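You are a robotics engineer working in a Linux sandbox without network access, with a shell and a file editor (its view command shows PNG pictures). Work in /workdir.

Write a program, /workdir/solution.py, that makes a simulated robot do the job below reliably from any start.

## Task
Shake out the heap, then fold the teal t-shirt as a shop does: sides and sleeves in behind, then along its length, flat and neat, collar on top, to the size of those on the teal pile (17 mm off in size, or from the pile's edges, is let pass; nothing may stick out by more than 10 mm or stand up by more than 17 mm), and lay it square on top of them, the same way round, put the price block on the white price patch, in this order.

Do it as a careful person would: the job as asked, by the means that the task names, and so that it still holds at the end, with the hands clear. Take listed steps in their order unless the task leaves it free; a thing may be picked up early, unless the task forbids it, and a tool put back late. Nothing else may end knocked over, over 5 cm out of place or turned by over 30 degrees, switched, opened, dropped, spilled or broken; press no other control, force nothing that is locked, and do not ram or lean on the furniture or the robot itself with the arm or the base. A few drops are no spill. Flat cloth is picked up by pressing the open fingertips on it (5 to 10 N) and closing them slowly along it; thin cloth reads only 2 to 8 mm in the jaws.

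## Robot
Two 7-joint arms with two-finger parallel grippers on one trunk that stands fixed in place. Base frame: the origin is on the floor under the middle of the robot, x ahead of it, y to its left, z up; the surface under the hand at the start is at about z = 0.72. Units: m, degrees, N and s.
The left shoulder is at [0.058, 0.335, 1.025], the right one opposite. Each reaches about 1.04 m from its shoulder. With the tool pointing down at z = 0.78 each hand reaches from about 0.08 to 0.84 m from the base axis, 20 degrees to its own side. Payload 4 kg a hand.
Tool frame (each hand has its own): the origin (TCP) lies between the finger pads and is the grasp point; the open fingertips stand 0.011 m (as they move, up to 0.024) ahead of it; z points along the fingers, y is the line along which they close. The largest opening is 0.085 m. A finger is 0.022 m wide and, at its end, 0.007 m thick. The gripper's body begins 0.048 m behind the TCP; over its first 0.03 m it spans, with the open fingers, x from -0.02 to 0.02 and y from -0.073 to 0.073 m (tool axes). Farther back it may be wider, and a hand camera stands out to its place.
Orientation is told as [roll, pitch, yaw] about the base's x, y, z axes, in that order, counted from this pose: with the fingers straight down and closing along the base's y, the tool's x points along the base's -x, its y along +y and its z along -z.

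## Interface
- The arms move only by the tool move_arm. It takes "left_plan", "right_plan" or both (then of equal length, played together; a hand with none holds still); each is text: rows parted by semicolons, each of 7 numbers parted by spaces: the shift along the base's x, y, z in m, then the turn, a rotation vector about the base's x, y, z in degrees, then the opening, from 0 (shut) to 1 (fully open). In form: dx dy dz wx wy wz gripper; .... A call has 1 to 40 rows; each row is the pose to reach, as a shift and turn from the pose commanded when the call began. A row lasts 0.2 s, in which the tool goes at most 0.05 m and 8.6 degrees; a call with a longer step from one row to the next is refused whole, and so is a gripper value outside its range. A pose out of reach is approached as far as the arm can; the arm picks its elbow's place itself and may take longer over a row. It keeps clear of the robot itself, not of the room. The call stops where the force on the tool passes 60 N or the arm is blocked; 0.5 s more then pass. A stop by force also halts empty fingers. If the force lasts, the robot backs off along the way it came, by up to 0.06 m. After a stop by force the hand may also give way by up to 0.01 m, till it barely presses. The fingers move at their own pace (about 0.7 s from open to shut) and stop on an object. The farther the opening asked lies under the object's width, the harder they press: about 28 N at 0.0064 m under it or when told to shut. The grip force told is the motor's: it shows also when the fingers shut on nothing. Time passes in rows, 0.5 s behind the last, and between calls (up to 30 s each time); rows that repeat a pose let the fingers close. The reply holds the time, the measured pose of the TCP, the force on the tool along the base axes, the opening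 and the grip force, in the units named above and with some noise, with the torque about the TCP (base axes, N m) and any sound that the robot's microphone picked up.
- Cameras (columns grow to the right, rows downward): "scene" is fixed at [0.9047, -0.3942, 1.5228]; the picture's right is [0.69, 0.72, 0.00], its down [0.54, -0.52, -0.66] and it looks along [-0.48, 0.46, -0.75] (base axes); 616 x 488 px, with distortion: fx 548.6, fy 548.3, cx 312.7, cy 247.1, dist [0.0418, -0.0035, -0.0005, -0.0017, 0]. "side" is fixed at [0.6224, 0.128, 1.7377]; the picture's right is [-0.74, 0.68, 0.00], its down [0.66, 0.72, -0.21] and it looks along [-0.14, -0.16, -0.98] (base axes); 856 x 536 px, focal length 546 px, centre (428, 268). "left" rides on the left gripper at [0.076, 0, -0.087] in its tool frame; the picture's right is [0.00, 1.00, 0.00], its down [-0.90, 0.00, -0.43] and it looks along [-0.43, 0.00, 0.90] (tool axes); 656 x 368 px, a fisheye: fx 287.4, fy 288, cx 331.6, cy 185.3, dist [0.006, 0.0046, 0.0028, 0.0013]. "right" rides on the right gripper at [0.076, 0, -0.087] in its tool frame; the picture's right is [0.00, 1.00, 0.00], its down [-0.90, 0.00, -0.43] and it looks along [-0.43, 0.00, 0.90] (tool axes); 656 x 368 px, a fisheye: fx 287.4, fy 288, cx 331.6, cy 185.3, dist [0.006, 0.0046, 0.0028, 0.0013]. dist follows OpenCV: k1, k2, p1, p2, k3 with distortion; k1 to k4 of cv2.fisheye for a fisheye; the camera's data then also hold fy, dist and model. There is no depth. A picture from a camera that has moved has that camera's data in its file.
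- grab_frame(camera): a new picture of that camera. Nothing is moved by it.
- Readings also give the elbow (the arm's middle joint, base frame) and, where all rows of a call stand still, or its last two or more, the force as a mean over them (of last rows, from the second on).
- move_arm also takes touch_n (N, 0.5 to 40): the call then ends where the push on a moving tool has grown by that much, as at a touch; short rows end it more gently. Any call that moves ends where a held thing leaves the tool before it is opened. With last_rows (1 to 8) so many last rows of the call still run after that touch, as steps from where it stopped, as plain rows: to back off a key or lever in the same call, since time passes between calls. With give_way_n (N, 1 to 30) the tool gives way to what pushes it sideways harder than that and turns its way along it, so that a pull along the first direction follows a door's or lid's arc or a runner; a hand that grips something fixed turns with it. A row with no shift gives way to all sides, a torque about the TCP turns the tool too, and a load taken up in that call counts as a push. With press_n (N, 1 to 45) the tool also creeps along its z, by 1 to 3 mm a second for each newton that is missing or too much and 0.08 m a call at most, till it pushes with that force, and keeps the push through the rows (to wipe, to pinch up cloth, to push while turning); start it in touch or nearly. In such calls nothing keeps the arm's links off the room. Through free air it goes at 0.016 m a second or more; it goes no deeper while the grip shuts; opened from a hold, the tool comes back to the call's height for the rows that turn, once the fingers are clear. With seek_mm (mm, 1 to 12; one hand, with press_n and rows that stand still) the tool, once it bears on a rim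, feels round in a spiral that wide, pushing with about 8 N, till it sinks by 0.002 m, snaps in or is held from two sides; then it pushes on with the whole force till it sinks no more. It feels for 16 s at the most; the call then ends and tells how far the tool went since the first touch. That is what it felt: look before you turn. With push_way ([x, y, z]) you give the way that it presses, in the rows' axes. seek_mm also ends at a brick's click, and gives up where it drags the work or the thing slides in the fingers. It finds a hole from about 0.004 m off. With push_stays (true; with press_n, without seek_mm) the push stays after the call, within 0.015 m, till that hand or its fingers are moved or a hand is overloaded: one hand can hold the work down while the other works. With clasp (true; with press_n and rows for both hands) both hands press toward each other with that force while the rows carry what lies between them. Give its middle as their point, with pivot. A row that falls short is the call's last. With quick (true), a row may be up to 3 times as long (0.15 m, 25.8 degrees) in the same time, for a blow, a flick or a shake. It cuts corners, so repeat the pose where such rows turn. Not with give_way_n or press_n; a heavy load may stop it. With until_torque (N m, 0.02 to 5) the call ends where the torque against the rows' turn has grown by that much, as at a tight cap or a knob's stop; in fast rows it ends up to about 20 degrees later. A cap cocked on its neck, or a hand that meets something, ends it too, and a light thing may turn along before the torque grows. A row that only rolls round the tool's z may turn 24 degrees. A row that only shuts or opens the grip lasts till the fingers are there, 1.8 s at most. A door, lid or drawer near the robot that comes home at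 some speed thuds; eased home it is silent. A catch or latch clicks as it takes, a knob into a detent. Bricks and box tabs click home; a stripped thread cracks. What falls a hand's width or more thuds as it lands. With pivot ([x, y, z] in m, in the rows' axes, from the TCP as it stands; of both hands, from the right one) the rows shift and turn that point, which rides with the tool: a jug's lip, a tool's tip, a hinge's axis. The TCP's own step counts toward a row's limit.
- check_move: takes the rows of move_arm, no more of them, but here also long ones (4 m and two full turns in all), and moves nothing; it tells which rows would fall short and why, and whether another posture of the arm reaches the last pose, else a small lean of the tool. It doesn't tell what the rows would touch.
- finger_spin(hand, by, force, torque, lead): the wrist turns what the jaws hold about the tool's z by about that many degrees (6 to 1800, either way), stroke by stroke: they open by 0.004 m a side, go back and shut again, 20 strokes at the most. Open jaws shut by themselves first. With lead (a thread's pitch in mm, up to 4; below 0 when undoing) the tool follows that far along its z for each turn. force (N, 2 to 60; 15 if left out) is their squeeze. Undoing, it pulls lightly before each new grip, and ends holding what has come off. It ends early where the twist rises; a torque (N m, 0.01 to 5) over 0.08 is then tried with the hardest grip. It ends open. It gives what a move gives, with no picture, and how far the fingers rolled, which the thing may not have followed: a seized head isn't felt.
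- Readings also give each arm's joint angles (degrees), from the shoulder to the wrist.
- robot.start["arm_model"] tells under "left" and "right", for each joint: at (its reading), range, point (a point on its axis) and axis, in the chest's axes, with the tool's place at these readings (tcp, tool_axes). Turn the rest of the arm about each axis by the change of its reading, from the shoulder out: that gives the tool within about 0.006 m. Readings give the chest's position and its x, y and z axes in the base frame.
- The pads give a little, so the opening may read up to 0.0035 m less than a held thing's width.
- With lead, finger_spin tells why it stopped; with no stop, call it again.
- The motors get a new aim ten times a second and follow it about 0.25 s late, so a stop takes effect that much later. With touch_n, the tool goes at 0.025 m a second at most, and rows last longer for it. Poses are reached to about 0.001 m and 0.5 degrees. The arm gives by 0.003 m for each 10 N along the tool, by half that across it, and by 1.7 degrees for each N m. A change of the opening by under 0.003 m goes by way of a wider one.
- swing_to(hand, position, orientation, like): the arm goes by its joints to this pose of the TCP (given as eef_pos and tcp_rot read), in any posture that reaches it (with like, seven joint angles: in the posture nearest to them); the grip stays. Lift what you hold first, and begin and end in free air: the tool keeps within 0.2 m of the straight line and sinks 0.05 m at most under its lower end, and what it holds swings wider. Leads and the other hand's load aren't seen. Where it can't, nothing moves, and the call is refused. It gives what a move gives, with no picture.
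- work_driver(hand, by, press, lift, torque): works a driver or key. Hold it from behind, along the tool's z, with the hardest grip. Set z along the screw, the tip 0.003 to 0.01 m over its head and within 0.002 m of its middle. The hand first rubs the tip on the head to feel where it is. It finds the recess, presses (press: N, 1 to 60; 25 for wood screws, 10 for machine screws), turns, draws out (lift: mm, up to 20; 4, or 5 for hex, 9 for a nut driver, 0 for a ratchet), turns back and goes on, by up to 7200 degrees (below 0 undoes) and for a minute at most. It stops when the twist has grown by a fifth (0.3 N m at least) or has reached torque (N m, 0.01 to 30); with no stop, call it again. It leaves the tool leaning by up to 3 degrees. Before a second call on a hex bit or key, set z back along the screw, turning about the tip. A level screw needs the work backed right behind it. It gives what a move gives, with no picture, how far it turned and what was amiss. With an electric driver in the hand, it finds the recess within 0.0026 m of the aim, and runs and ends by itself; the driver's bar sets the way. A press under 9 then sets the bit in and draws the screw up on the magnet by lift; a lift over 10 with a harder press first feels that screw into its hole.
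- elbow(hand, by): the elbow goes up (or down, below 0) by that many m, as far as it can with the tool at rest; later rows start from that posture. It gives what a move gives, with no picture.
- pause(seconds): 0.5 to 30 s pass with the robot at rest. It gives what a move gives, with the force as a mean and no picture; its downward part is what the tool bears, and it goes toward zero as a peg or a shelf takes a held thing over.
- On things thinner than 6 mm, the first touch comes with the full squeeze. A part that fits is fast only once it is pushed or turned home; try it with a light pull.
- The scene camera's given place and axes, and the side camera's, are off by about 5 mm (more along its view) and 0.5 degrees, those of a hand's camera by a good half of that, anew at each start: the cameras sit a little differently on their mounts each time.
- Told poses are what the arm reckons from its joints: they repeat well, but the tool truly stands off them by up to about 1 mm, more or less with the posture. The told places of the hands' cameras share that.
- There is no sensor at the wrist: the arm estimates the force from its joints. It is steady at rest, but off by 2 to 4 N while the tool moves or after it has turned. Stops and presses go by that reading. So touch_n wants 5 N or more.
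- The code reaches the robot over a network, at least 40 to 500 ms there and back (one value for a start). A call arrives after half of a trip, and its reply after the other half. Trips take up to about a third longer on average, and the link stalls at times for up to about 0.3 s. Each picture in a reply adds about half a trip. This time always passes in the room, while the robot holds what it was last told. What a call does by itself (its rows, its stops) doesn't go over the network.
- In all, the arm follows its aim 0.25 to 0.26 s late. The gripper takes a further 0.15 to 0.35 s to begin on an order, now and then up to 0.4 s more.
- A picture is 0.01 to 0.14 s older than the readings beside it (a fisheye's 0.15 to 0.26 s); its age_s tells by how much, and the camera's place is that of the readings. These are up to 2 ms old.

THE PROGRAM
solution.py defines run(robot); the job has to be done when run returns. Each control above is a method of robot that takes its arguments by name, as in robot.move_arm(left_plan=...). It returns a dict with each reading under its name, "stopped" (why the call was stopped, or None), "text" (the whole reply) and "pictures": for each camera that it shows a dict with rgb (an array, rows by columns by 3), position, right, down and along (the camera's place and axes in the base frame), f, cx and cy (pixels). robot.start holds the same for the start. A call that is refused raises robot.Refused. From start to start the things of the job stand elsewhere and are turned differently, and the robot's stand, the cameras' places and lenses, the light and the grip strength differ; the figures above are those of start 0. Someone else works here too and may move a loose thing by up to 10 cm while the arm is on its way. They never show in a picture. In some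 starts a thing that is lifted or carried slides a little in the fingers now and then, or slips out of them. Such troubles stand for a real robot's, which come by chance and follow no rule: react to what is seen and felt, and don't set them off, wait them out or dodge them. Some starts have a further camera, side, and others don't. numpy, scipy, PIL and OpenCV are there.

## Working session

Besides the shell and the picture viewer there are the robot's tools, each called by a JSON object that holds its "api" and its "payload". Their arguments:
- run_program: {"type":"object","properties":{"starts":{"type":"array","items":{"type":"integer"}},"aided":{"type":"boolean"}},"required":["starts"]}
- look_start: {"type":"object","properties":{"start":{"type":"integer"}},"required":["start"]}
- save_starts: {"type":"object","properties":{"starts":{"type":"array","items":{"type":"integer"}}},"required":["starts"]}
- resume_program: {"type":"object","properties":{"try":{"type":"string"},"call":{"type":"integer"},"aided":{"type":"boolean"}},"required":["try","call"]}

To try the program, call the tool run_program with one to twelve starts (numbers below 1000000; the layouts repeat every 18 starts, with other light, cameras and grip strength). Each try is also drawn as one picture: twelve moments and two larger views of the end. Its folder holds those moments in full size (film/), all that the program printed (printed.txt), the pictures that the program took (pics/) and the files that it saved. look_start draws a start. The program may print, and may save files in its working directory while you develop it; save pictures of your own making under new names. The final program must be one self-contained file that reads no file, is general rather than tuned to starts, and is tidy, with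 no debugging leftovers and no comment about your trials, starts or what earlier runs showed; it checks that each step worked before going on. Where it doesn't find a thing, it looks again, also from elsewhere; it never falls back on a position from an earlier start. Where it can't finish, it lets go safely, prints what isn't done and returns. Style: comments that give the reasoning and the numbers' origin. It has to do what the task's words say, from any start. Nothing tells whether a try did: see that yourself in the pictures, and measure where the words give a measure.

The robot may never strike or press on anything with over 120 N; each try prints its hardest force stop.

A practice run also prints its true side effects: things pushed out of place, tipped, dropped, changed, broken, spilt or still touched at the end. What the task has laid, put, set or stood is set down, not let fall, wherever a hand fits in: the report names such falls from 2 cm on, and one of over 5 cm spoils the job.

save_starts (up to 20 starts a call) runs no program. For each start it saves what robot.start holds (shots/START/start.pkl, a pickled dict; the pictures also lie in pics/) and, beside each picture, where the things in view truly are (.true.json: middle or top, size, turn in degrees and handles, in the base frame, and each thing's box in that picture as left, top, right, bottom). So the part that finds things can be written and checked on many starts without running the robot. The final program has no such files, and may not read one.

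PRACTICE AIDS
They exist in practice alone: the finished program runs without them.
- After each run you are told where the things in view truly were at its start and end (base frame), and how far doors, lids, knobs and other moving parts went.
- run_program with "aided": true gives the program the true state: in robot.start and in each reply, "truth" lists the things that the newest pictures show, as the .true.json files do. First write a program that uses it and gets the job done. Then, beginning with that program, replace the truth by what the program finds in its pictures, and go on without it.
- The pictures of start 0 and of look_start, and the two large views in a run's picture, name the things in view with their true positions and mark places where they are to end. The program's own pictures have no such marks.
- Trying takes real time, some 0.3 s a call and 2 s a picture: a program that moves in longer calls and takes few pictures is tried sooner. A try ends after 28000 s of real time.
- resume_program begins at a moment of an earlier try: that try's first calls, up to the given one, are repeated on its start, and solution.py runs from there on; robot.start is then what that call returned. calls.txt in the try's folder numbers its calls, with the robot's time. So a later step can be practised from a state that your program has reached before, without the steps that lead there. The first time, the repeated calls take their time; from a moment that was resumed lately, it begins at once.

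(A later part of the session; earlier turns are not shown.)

```bash
cd /workdir && ls -la src dev && wc -l src/* && cat src/a_motion.py
```

```text
dev:
total 104
drwxr-xr-x 2 agent agent 4096 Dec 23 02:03 .
drwxr-xr-x 8 agent agent 4096 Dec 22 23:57 ..
-rw-r--r-- 1 agent agent 7879 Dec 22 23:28 base.py
-rw-r--r-- 1 agent agent 1603 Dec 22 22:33 cam.py
-rwxr-xr-x 1 agent agent  551 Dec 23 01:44 cv.sh
-rw-r--r-- 1 agent agent 1697 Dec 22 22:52 e1.py
-rw-r--r-- 1 agent agent  722 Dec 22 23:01 e2.py
-rw-r--r-- 1 agent agent  934 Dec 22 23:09 e3.py
-rw-r--r-- 1 agent agent 1275 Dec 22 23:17 e4.py
-rw-r--r-- 1 agent agent 2188 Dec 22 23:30 e5.py
-rw-r--r-- 1 agent agent 2602 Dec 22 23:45 e6.py
-rw-r--r-- 1 agent agent 1691 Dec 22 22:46 kin.py
-rw-r--r-- 1 agent agent  231 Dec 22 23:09 lg.sh
-rw-r--r-- 1 agent agent 4239 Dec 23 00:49 mock.py
-rw-r--r-- 1 agent agent  762 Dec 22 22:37 mont.py
-rw-r--r-- 1 agent agent  465 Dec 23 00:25 pk.py
-rw-r--r-- 1 agent agent  386 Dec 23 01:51 pv.py
-rw-r--r-- 1 agent agent 1106 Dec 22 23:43 st.py
-rw-r--r-- 1 agent agent  228 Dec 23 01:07 sv.py
-rw-r--r-- 1 agent agent  705 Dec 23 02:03 t28.py
-rw-r--r-- 1 agent agent  851 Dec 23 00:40 tfit.py
-rw-r--r-- 1 agent agent  999 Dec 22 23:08 tv.py
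-rw-r--r-- 1 agent agent 1729 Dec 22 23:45 vis.py
-rw-r--r-- 1 agent agent  985 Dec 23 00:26 x1.py

src:
total 48
drwxr-xr-x 2 agent agent 4096 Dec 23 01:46 .
drwxr-xr-x 8 agent agent 4096 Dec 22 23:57 ..
-rw-r--r-- 1 agent agent 6876 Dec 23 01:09 a_motion.py
-rw-r--r-- 1 agent agent 7483 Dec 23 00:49 b_see.py
-rw-r--r-- 1 agent agent 4912 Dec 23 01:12 c_spread.py
-rw-r--r-- 1 agent agent 1227 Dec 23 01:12 d_fold.py
-rw-r--r-- 1 agent agent 2120 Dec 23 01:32 e_lay.py
-rw-r--r-- 1 agent agent  435 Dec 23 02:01 y_main.py
-rw-r--r-- 1 agent agent 1673 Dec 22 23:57 z_dev.py
  172 src/a_motion.py
  186 src/b_see.py
  112 src/c_spread.py
   19 src/d_fold.py
   38 src/e_lay.py
    9 src/y_main.py
   28 src/z_dev.py
  564 total
"""Shake out a t-shirt, fold it, lay it on the pile and set the price block on its patch."""
import re

import cv2
import numpy as np
from scipy import ndimage, optimize
from scipy.spatial.transform import Rotation

HANDS = ("left", "right")
OTHER = {"left": "right", "right": "left"}
SIDE = {"left": 1, "right": -1}
UP = np.array([0.0, 0.0, 1.0])
TABLE = 0.72
SHOULDER = {h: np.array([0.058, 0.335 * SIDE[h], 1.025]) for h in HANDS}
UPPER_ARM, FOREARM, HAND = 0.421, 0.314, 0.31
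REACH = 0.70
FINGERS_DOWN = np.diag([-1.0, 1.0, -1.0])
FULL_OPENING = 0.085


class Setback(Exception):
    """A step has not worked; the text says what was seen or felt."""


def unit(v):
    return np.asarray(v, float) / np.linalg.norm(v)


def heading(degrees):
    return np.array([np.cos(np.radians(degrees)), np.sin(np.radians(degrees))])


def bearing(v):
    return np.degrees(np.arctan2(v[1], v[0]))


def wrap(degrees, period=360):
    return (degrees + period / 2) % period - period / 2


def above(xy, height):
    return np.array([xy[0], xy[1], TABLE + height])


def tool(azimuth, lean, roll=0, bank=0):
    """Tool axes: the fingers lean from straight down toward an azimuth."""
    turn = Rotation.from_euler("ZXY", [azimuth, bank, -lean], degrees=True).as_matrix()
    return turn @ FINGERS_DOWN @ Rotation.from_euler("z", 180 + roll, degrees=True).as_matrix()


def tip_ahead(opening):
    return 0.024 - 0.057 + np.sqrt(0.057 ** 2 - (opening * FULL_OPENING / 2 - 0.006) ** 2)


def tips_at(point, axes, opening=0.0):
    """The pose that brings the fingertips' lowest edge to a point."""
    edge = -0.011 * np.clip(axes[2, 0] / 0.15, -1, 1) * axes[:, 0]
    return np.asarray(point) - tip_ahead(opening) * axes[:, 2] - edge, axes, opening


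def wrist_distance(hand, pose):
    return np.linalg.norm(pose[0] - HAND * pose[1][:, 2] - SHOULDER[hand])


def reach(hand, point, opening=0.0, lean=0, azimuth=None, bank=0):
    """The pose with the fingertips at a point that leans least."""
    if azimuth is None:
        azimuth = bearing(point - SHOULDER[hand])
    for angle in np.arange(lean, 100):
        pose = tips_at(point, tool(azimuth, angle, bank=bank), opening)
        if wrist_distance(hand, pose) < REACH:
            return pose
    raise Setback("a place is out of the %s arm's reach" % hand)


def elbow_up_joints(hand, pose):
    """Joint angles for a pose with the elbow straight above the line from shoulder to wrist."""
    wrist = pose[0] - HAND * pose[1][:, 2] - SHOULDER[hand]
    span, way = np.linalg.norm(wrist), unit(wrist)
    along = (UPPER_ARM ** 2 - FOREARM ** 2 + span ** 2) / (2 * span)
    elbow = along * way + np.sqrt(UPPER_ARM ** 2 - along ** 2) * unit(UP - way * way[2])
    frame, angles = np.eye(3), []
    for link in (elbow, wrist - elbow, pose[1][:, 2]):
        local = frame.T @ unit(link)
        angles += [bearing(local), np.degrees(np.arccos(local[2]))]
        frame = frame @ Rotation.from_euler("ZY", angles[-2:], degrees=True).as_matrix()
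    angles.append(bearing(-frame.T @ pose[1][:, 0]))
    s = SIDE[hand]
    return np.array(angles) * [-s, 1, s, 1, s, 1, s]


class Arms:
    """Moves the hands through absolute poses (TCP, axes, opening) and keeps the last readings."""

    def __init__(self, robot):
        self.robot = robot
        self.last = robot.start
        self.opening = {h: min(1.0, self.width(h) / FULL_OPENING) for h in HANDS}

    def pose(self, hand):
        turn = Rotation.from_euler("xyz", self.last[hand + "_tcp_rot"], degrees=True)
        return np.array(self.last[hand + "_eef_pos"]), turn.as_matrix() @ FINGERS_DOWN, self.opening[hand]

    def tips(self, hand):
        tcp, axes, opening = self.pose(hand)
        return tcp - tips_at(np.zeros(3), axes, opening)[0]

    def shifted(self, hand, shift=(0, 0, 0), opening=None):
        tcp, axes, now = self.pose(hand)
        return tcp + shift, axes, now if opening is None else opening

    def width(self, hand):
        return self.last[hand + "_width"]

    def holds(self, hand):
        return self.width(hand) > 0.0005

    def check_hold(self, *hands):
        for hand in hands:
            if not self.holds(hand):
                raise Setback("the %s hand holds nothing" % hand)

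    def look(self, camera):
        return self.robot.grab_frame(camera=camera)["pictures"][camera]

    def wait(self, seconds):
        self.last = self.robot.pause(seconds=seconds)

    def swing(self, hand, pose):
        angles = Rotation.from_matrix(pose[1] @ FINGERS_DOWN).as_euler("xyz", degrees=True)
        self.last = self.robot.swing_to(hand=hand, position=pose[0].tolist(), orientation=angles.tolist(),
                                        like=elbow_up_joints(hand, pose).tolist())

    def move(self, *steps, speed=0.24, **options):
        """Each step gives a pose for one or both hands, and may give its least "rows" or own "speed"."""
        now = {h: self.pose(h) for h in HANDS if any(h in step for step in steps)}
        rows = []
        for step in steps:
            goal = {h: step.get(h, now[h]) for h in now}
            turn = {h: Rotation.from_matrix(goal[h][1] @ now[h][1].T).as_rotvec() for h in now}
            count = int(np.ceil(max(
                step.get("rows", 1),
                *(np.linalg.norm(goal[h][0] - now[h][0]) / (0.2 * step.get("speed", speed)) for h in now),
                *(np.degrees(np.linalg.norm(turn[h])) / 8 for h in now))))
            for part in np.arange(1, count + 1) / count:
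                rows.append({h: (now[h][0] + part * (goal[h][0] - now[h][0]),
                                 Rotation.from_rotvec(part * turn[h]).as_matrix() @ now[h][1],
                                 now[h][2] + part * (goal[h][2] - now[h][2])) for h in now})
            now = goal
        while rows:
            done = min(len(rows), 40)
            plans = {h + "_plan": "; ".join(self.row_text(h, row[h]) for row in rows[:done]) for h in now}
            self.last = self.robot.move_arm(**plans, **options)
            stop = self.last["stopped"] or ""
            row = re.search(r"row (\d+)", stop)
            done = max(1, min(done, int(row[1]))) if row else done
            self.opening.update({h: rows[done - 1][h][2] for h in now})
            rows = rows[done:]
            # Cloth that open fingers have only pressed on is also told as leaving the tool.
            if "left the tool" in stop and all(self.opening[h] > 0 or self.holds(h) for h in now):
                continue
            if stop and "touch_n" in options:
                return
            if stop:
                raise Setback("a move was %s" % stop)

    def row_text(self, hand, pose):
        tcp, axes, _ = self.pose(hand)
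        turn = Rotation.from_matrix(pose[1] @ axes.T).as_rotvec(degrees=True)
        return " ".join("%.5f" % v for v in (*(pose[0] - tcp), *turn, np.clip(pose[2], 0, 1)))
```

```bash
cd /workdir && cat src/b_see.py
```

```text
CELL = 0.001
MAP_CORNER = np.array([0.40, -0.45])
MAP = MAP_CORNER + CELL * np.moveaxis(np.indices((800, 950)), 0, -1)


def project(picture, points):
    """Pixels of base-frame points in a hand camera's picture (OpenCV's fisheye model)."""
    offset = np.asarray(points) - picture["position"]
    x, y, z = (offset @ np.asarray(picture[axis]) for axis in ("right", "down", "along"))
    radius = np.hypot(x, y) + 1e-12
    angle = np.arctan2(radius, z)
    scale = angle * np.polyval([*picture["dist"][::-1], 1], angle ** 2) / radius
    return np.stack([picture["f"] * x * scale + picture["cx"], picture["fy"] * y * scale + picture["cy"]], -1)


def sample(picture, points):
    """The colours that a picture shows at a grid of points; black outside it."""
    pixels = project(picture, points).astype(np.float32)
    return cv2.remap(np.asarray(picture["rgb"], np.float32), pixels, None, cv2.INTER_LINEAR)


def level(grid, z):
    return np.concatenate([grid, np.full(grid.shape[:-1] + (1,), z)], -1)


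def blur(image, sigma):
    return cv2.GaussianBlur(image.astype(np.float32), (0, 0), sigma)


def is_teal(colours):
    r, g, b = np.moveaxis(blur(colours, 1), -1, 0)
    return (g - r > 0.1 * (g + r) + 3) & (b - r > 0.08 * (b + r) + 3) & (b < 1.5 * g)


def disc(radius):
    return cv2.getStructuringElement(cv2.MORPH_ELLIPSE, (2 * radius + 1,) * 2)


def opened(mask, radius):
    return cv2.morphologyEx(mask.astype(np.uint8), cv2.MORPH_OPEN, disc(radius)) > 0


def closed(mask, radius):
    return cv2.morphologyEx(mask.astype(np.uint8), cv2.MORPH_CLOSE, disc(radius)) > 0


def blobs(mask, least):
    """The connected parts of a mask with at least so many cells, largest first."""
    labels, _ = ndimage.label(mask)
    sizes = np.bincount(labels.ravel())[1:]
    return [labels == 1 + i for i in np.argsort(-sizes) if sizes[i] >= least]


def outline(mask):
    contours, _ = cv2.findContours(mask.astype(np.uint8), cv2.RETR_EXTERNAL, cv2.CHAIN_APPROX_NONE)
    return MAP_CORNER + CELL * max(contours, key=len)[:, 0, ::-1]


def filled(polygon):
    cells = np.round((np.asarray(polygon) - MAP_CORNER) / CELL).astype(np.int32)[:, ::-1]
    return cv2.fillPoly(np.zeros(MAP.shape[:2], np.uint8), [cells], 1) > 0


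def shirt_mask(picture, height=0.005):
    mask = opened(is_teal(sample(picture, level(MAP, TABLE + height))), 3) & (MAP[..., 1] > -0.125)
    parts = blobs(ndimage.binary_fill_holes(mask), 8000)
    if not parts:
        raise Setback("the shirt is not to be seen")
    return parts[0]


def upright_grid(picture, centre, half_width, below, over):
    """A grid of points round a centre in the upright plane that faces the camera."""
    across = np.append(heading(bearing(centre - picture["position"]) + 90), 0)
    z, s = np.meshgrid(np.arange(-below, over, CELL), np.arange(-half_width, half_width, CELL), indexing="ij")
    return centre + z[..., None] * UP + s[..., None] * across


def lowest_tip(picture, holder):
    """The lowest cloth that hangs under a hand, as if it hung as far away as that hand."""
    grid = upright_grid(picture, holder, 0.15, 0.58, -0.2)
    parts = blobs(opened(is_teal(sample(picture, grid)), 2), 500)
    if not parts:
        return None
    points = grid[parts[0]]
    return points[points[:, 2] < points[:, 2].min() + 0.003].mean(0)


def tip_in_depth(first, second, tip):
    """Slides a tip along the first picture's ray till the second shows the same cloth round it."""
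    ray = unit(tip - first["position"])

    def mismatch(point):
        grid = upright_grid(first, point, 0.025, 0.015, 0.025)
        a, b = (blur(is_teal(sample(p, grid)), 2) for p in (first, second))
        return np.mean((a - b) ** 2)

    return min((tip + d * ray for d in np.arange(-0.12, 0.12, 0.002)), key=mismatch)


# Half of the flat shirt's outline, as (from the hem, from the middle line), measured in pictures.
HALF_SHIRT = np.array([(0.0, 0.0), (0.0, 0.157), (0.23, 0.154), (0.219, 0.198), (0.298, 0.247),
                       (0.373, 0.137), (0.403, 0.062), (0.415, 0.052), (0.402, 0.028), (0.399, 0.0)])
SHIRT = np.vstack([HALF_SHIRT, HALF_SHIRT[-2:0:-1] * [1, -1]])
SHIRT_LENGTH = 0.415
PRINT_PLACE = np.array([0.266, 0.0])


def along_polygon(corners, step=0.005):
    return np.vstack([np.linspace(a, b, int(np.linalg.norm(b - a) / step) + 1, endpoint=False)
                      for a, b in zip(corners, np.roll(corners, -1, 0))])


class Frame:
    """A place and a heading on the table: coordinates are (ahead, to the left)."""

    def __init__(self, origin, angle):
        self.origin, self.angle = np.asarray(origin, float), wrap(angle)
        self.axes = np.array([heading(angle), heading(angle + 90)])

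    def world(self, local):
        return self.origin + np.asarray(local) @ self.axes

    def local(self, world):
        return (np.asarray(world) - self.origin) @ self.axes.T


def at_places(field, places):
    return ndimage.map_coordinates(field, np.moveaxis((places - MAP_CORNER) / CELL, -1, 0), order=1, mode="nearest")


def fit_shirt(mask):
    """Lays the outline of collar, shoulders and sleeves on a mask: its frame, and the share that fits."""
    gap = np.where(mask, ndimage.distance_transform_edt(mask), -ndimage.distance_transform_edt(~mask)) * CELL
    edge = along_polygon(SHIRT)
    edge = edge[edge[:, 0] > 0.12]
    shoulders = edge[:, 0] > 0.365
    weight = np.where(shoulders, 3.0, 1.0)

    def misses(x):
        return at_places(gap, Frame(x[:2], x[2]).world(edge - PRINT_PLACE))

    def cost(miss, scale):
        return np.minimum(np.abs(miss), scale) @ weight

    centres = MAP[::8, ::8][gap[::8, ::8] > min(0.02, gap.max() / 2)]
    guesses = []
    for angle in range(0, 360, 6):
        costs = cost(at_places(gap, centres[:, None] + Frame((0, 0), angle).world(edge - PRINT_PLACE)), 0.02)
        guesses.append((costs.min(), *centres[costs.argmin()], angle))
    fits = [optimize.least_squares(lambda x: misses(x) * np.sqrt(weight), guess[1:], loss="cauchy", f_scale=0.005,
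                                   x_scale=[0.01, 0.01, 3], diff_step=1e-3).x for guess in sorted(guesses)[:5]]
    best = min(fits, key=lambda x: cost(misses(x), 0.01))
    frame = Frame(Frame(best[:2], best[2]).world(-PRINT_PLACE), best[2])
    return frame, np.mean(np.abs(misses(best))[shoulders] < 0.006)


def print_mask(colours, mask):
    """The print: the part of the shirt that is not teal."""
    return opened(~is_teal(colours) & ndimage.binary_erosion(mask, iterations=4), 2)


def edges(mask, frame, ahead):
    """The left and the right edge of a mask, so far along a frame."""
    rim = frame.local(outline(mask))
    across = rim[np.abs(rim[:, 0] - ahead) < 0.004, 1]
    if not len(across):
        raise Setback("the shirt is shorter than it should be")
    return across.max(), across.min()


def fit_body(mask, guess):
    """Fits hem, sides and collar to a shirt that lies open: its frame, and the share that fits."""
    gap = np.where(mask, ndimage.distance_transform_edt(mask), -ndimage.distance_transform_edt(~mask)) * CELL
    edge = along_polygon(SHIRT)
    edge = edge[(edge[:, 0] < 0.17) | (edge[:, 0] > 0.385)]

    def misses(x):
        return at_places(gap, Frame(x[:2], x[2]).world(edge))

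    best = (*guess.origin, guess.angle)
    for scale in (0.03, 0.005):
        best = optimize.least_squares(misses, best, loss="cauchy", f_scale=scale, x_scale=[0.01, 0.01, 3]).x
    return Frame(best[:2], best[2]), np.mean(np.abs(misses(best)) < 0.012)
```

```bash
cd /workdir && cat src/c_spread.py src/d_fold.py src/e_lay.py src/y_main.py src/z_dev.py; cat /tmp/new.py
```

```text
def rest_pose(hand):
    return reach(hand, np.array([0.60, 0.21 * SIDE[hand], 1.08]), 1.0, 25)


def overview(arms):
    arms.move({"left": tips_at([0.59, 0.13, 1.14], tool(0, 23), 1.0), "right": rest_pose("right")})
    return arms.look("left")


def pinch(arms, grips, opening=0.42):
    """Presses the open fingertips on the cloth at {hand: (place, axes)} and shuts them slowly."""
    def at(height, gap):
        return {h: tips_at(above(xy, height), axes, gap) for h, (xy, axes) in grips.items()}

    arms.move(at(0.10, opening), at(0.015, opening), {**at(-0.003, opening), "rows": 2}, at(-0.003, opening),
              at(-0.003, opening * 0.5), at(-0.003, 0), at(-0.003, 0), at(0.002, 0), at(0.012, 0))
    arms.check_hold(*grips)


def pinch_tip(arms, hand, place):
    pinch(arms, {hand: (place, reach(hand, above(place, 0), lean=10)[1])})


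def hang_pose(hand):
    return reach(hand, np.array([0.76, 0.12, 1.41]), lean=45)


def level_hand(hand, target, back, aside=0.0, rise=0.0, opening=0.7):
    """The TCP so far short of a target, with the fingers level and pointing away from the shoulder."""
    azimuth = bearing(target - SHOULDER[hand])
    tcp = target + np.append(aside * heading(azimuth + 90) - back * heading(azimuth), rise)
    return tcp, tool(bearing(tcp - SHOULDER[hand]), 90), opening


def take_lowest_tip(arms, holder):
    """Hangs the shirt from one hand and grips its lowest tip with the other; returns their distance."""
    hand = OTHER[holder]
    top = hang_pose(holder)[0]
    arms.move({holder: hang_pose(holder), hand: level_hand(hand, top, 0.2, rise=-0.42)})
    arms.check_hold(holder)
    arms.wait(1.0)
    tip = lowest_tip(arms.look(hand), top)
    if tip is None:
        raise Setback("no cloth hangs under the %s hand" % holder)
    pictures = []
    for aside in (0.07 * SIDE[hand], -0.02 * SIDE[hand]):
        arms.move({hand: level_hand(hand, tip, 0.17, aside, -0.06)})
        pictures.append(arms.look(hand))
    tip = lowest_tip(pictures[1], top)
    if tip is None:
        raise Setback("no cloth hangs under the %s hand" % holder)
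    tip = tip_in_depth(pictures[1], pictures[0], tip)
    note("tip", tip.round(3))  # DEV
    arms.move({hand: level_hand(hand, tip, 0.07, rise=-0.02)}, {hand: level_hand(hand, tip, 0.0, rise=-0.02)},
              {hand: level_hand(hand, tip, 0.0, rise=0.008), "rows": 2},
              {hand: level_hand(hand, tip, 0.0, rise=0.008, opening=0.0)})
    arms.check_hold(hand, holder)
    return np.linalg.norm(arms.tips(holder) - arms.pose(hand)[0])


def both(places, shift, height, leans=(0, 0), opening=0.0):
    return {h: reach(h, above(xy + shift, height), opening, lean) for h, xy, lean in zip(HANDS, places, leans)}


def shake(arms, way):
    """Two quick flicks of both hands."""
    out = {h: arms.shifted(h, way) for h in HANDS}
    back = {h: arms.shifted(h) for h in HANDS}
    arms.move(out, back, out, back, back, speed=0.7, quick=True)
    arms.check_hold(*HANDS)


def lay_diagonal(arms, span):
    near = np.array([0.54, -0.03])
    places = (near + 0.96 * span * heading(63), near)
    away = heading(-27)
    arms.move({"left": reach("left", np.array([0.82, 0.28, 1.28]), lean=45),
               "right": reach("right", np.array([0.70, 0.0, 1.0]), lean=60)},
              both(places, 0.15 * away, 0.38, (45, 30)))
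    shake(arms, 0.08 * UP)
    arms.move(both(places, 0.33 * away, 0.34, (45, 30)), both(places, 0.31 * away, 0.28, (45, 30)),
              both(places, 0.04 * away, 0.05, (30, 20)), both(places, 0, 0.02, (30, 20)))
    arms.check_hold(*HANDS)
    arms.move({"left": arms.shifted("left", opening=0.5)}, {"left": arms.shifted("left", (-0.03, 0.02, 0.02), 0.5)},
              {"left": arms.shifted("left", (-0.03, 0.0, 0.2), 0.5)})
    return places


def unpinch(arms, hands, opening=0.55, height=0.0):
    """Undoes a pinch: the fingertips go down on the cloth and spread it out again."""
    def at(z, gap):
        return {h: tips_at(above(arms.tips(h), z), arms.pose(h)[1], gap) for h in hands}

    arms.move(at(height + 0.004, 0), at(height + 0.002, opening / 2), at(height + 0.002, opening), at(height + 0.003, opening), at(height + 0.1, opening))


def spread_by_shoulders(arms, shirt):
    grips = shirt.world([(0.358, 0.125), (0.358, -0.125)])
    pinch(arms, {h: (xy, reach(h, above(xy, 0), lean=30)[1]) for h, xy in zip(HANDS, grips)}, opening=0.35)
    half = 0.125 - 0.006
    places = np.array([(0, 0.10 + half), (0, 0.10 - half)])
    def at(x, z, lean=30):
        return both(places, np.array([x, 0]), z, (lean, lean))
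    arms.move(at(0.80, 0.25), at(0.68, 0.44))
    shake(arms, np.array([-0.08, 0, 0.02]))
    arms.look("scene")  # DEV
    arms.move(at(0.43, 0.42, 15), at(0.43, 0.24, 15), at(0.55, 0.14, 20), at(0.70, 0.06, 50), at(0.855, 0.045, 55), at(0.865, 0.012, 50))
    arms.look("side")  # DEV
    arms.check_hold(*HANDS)
    unpinch(arms, HANDS)


def tuck(arms, side, shoulder, hem, pull=0.0):
    """Folds one side in behind, along the line through a place at the shoulder and one at the hem."""
    angle = bearing(shoulder - hem)
    outward = heading(angle + 90 * side)

    def at(out, height, opening=0.0, **pace):
        return {"left": reach("left", above(shoulder + out * outward, height), opening, 30, angle - 8),
                "right": reach("right", above(hem + out * outward, height), opening, 40 if side > 0 else 30, angle + 12), **pace}

    arms.move({"left": at(0, 0.2, 0.42)["left"], "right": tips_at(above((hem[0], 0), 0.18), tool(5, 25), 0.42)})
    pinch(arms, {"left": (shoulder, at(0, 0)["left"][1]), "right": (hem, at(0, 0)["right"][1])})
    arms.move(at(-0.03, 0.06), at(-0.11, 0.15), at(-0.18, 0.17))
    arms.look("scene")  # DEV
    arms.move(at(-0.16, 0.135), at(pull - 0.08, 0.055), at(pull - 0.025, 0.03), at(pull - 0.012, 0.012), speed=0.15)
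    arms.check_hold(*HANDS)
    arms.move(at(pull - 0.008, 0.012, 0.25), at(pull - 0.003, 0.012, 0.25, rows=3), at(pull + 0.025, 0.014, 0.25, rows=3),
              at(pull + 0.025, 0.1, 0.25), {"left": at(0, 0.2, 1.0)["left"], "right": tips_at(above((hem[0], -0.05), 0.2), tool(5, 25), 1.0)})


def abreast(frame, half, ahead, z, pitch, opening=0.0, leans=(16, 16)):
    """Poses for both hands side by side on a line across a frame, the jaws closing along it."""
    poses = {}
    for hand, least in zip(HANDS, leans):
        point = np.append(frame.world((ahead, SIDE[hand] * half)), z)
        for lean in range(least, 60):
            poses[hand] = tips_at(point, tool(frame.angle + 90, -SIDE[hand] * lean, bank=-pitch), opening)
            if wrist_distance(hand, poses[hand]) < REACH:
                break
        else:
            raise Setback("a place is out of the %s arm's reach" % hand)
    return poses


def carry(arms, fold, half, pile, top, peel):
    near = Frame(pile.world((-0.229 / 2 + 0.012, 0)), pile.angle)
    L = (26, 14)
    grips = abreast(fold, half, 0, TABLE, 0, leans=L)
    arms.move(abreast(fold, half + 0.06, -0.06, TABLE + 0.2, 0, 0.55, L))
    pinch(arms, {h: (fold.world((0, SIDE[h] * half)), grips[h][1]) for h in HANDS}, 0.55)
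    lift = [abreast(fold, half, x, TABLE + z, p, leans=L) for x, z, p in ((0.02, 0.05, 8), (0.1, 0.11, 30), (0.18, 0.18, 46), (0.18, 0.25, 55))]
    L = (28, 6)
    over = [abreast(Frame(near.world((0, 0.03)), near.angle), half, 0.2, top + 0.24, 60, leans=L), {**abreast(near, half, 0.2, top + 0.23, 60, leans=L), "rows": 3}]
    lay = [{**abreast(near, half, x, top + z, p, leans=L), "speed": 0.17} for x, z, p in ((0.185, 0.2, 57), (0.14, 0.165, 52), (0.085, 0.11, 45), (0.035, 0.04, 45), (0.014, 0.008, 45))]
    arms.move(*lift, *over, *lay[:2])
    arms.look("left")
    arms.move(*lay[2:])
    arms.look("left"); arms.look("side")
    arms.move(*({**abreast(near, half, x, top + z, 45, 0.3, L), "rows": n} for x, z, n in ((0.011, 0.011, 2), (0.008, 0.011, 2), (-0.03, 0.011, 4), (-0.045, 0.12, 1))))


def pile_views(arms, pile):
    arms.move({"left": reach("left", np.array([0.62, 0.1, 0.95]), 1.0, 50)}, {"left": rest_pose("left"), "right": tips_at([0.64, pile.origin[1] + 0.05, 1.0], tool(0, 25), 1.0)})
    first = arms.look("right")
    arms.move({"right": arms.shifted("right", (0, -0.1, 0))})
    return first, arms.look("right")


def main(robot):
    arms = Arms(robot)
    for hand in HANDS:
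        arms.swing(hand, rest_pose(hand))
    overview(arms); arms.look("right")
    arms.move({"right": tips_at([0.66, -0.19, 1.03], tool(0, 22), 1.0), "left": tips_at([0.52, 0.33, 0.90], tool(0, 15), 1.0)})
    arms.look("right"); arms.look("left")
    arms.move({"right": arms.shifted("right", (0, -0.1, 0))})
    arms.look("right"); arms.wait(0.5); arms.look("right")
import time, builtins, os
T0 = time.time()
def note(*a):
    with open('log.txt','a') as f: builtins.print(*a,file=f)
def variant(robot,n):
    if 'VARIANT' in os.environ: return int(os.environ['VARIANT'])%n
    return int(round(robot.start['left_eef_pos'][0]*1e4)+round(robot.start['right_eef_pos'][1]*1e4))%n
class Spy:
    def __init__(s,robot): s.r=robot; s.start=robot.start; s.Refused=robot.Refused; s.n=0
    def __getattr__(s,name):
        f=getattr(s.r,name)
        def call(**k):
            import traceback
            who='/'.join(fr.name for fr in traceback.extract_stack()[:-1] if fr.name in globals() and fr.name not in ('run','main'))
            r=f(**k); s.n+=1
            if name=='grab_frame':
                t=[o for o in r.get('truth') or [] if o['name']=='teal t-shirt']
                note('#%d look %s %s'%(s.n,k['camera'],who),*[(o['own_corners'],'neck',o['neck'],'top',o['top_z'],'open',o['lies_open']) for o in t])
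            elif name!='check_move':
                note('#%d %s %s real %.0f t %.1f'%(s.n,name[:5],who,time.time()-T0,r['t']),'STOP '+str(r['stopped']) if r['stopped'] else '',
                  *['| %s %s w%.1f g%.0f F%s'%(h[0],np.round(r[h+'_eef_pos'],3).tolist(),r[h+'_width']*1e3,r[h+'_gripper_force'],np.round(r[h+'_force']).astype(int).tolist()) for h in HANDS],'@',*[(r[h+'_elbow'],r[h+'_joint angles']) for h in HANDS])
                if r['stopped']: note(r['text'][:300])
            return r
        return call
def run(robot):
    import traceback,warnings; warnings.simplefilter('ignore')
    try: main(Spy(robot))
    except Exception as e: note(traceback.format_exc()); builtins.print('ERR',repr(e)[:200])
def rectangle(mask):
    """The smallest rectangle round a mask: a frame along its long side, and its length and width."""
    centre, size, angle = cv2.minAreaRect(outline(mask).astype(np.float32))
    if size[0] < size[1]:
        size, angle = size[::-1], angle + 90
    return Frame(centre, wrap(angle, 180)), np.array(size)


def white_label(picture, z, size):
    """The frame of the white rectangle of about this size, at this height; None if there is none."""
    colours = blur(sample(picture, level(MAP, z)), 1)
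    teal = is_teal(colours)
    wood = (colours[..., 0] > 1.2 * colours[..., 2] + 5) & ~teal
    if not wood.any():
        return None
    grey, blue = colours.min(-1), colours[..., 2] / (colours.sum(-1) + 1)
    neutral = (blue > np.median(blue[wood]) + 0.04) & ~teal
    for contrast in (1.3, 1.5, 1.15):
        mask = ndimage.binary_fill_holes(closed(neutral & (grey > contrast * np.median(grey[wood])), 7))
        for part in blobs(opened(mask & closed(neutral, 3), 6), 600):
            frame, seen = rectangle(part)
            if np.abs(seen - size).max() < 0.009 and part.sum() * CELL ** 2 > 0.8 * seen.prod():
                print('   ',contrast,seen.round(3),end='')
                return frame
    return None
def teal_parts(picture, z):
    colours = sample(picture, level(MAP, z))
    return colours, blobs(ndimage.binary_fill_holes(opened(is_teal(colours), 3)), 8000)
```

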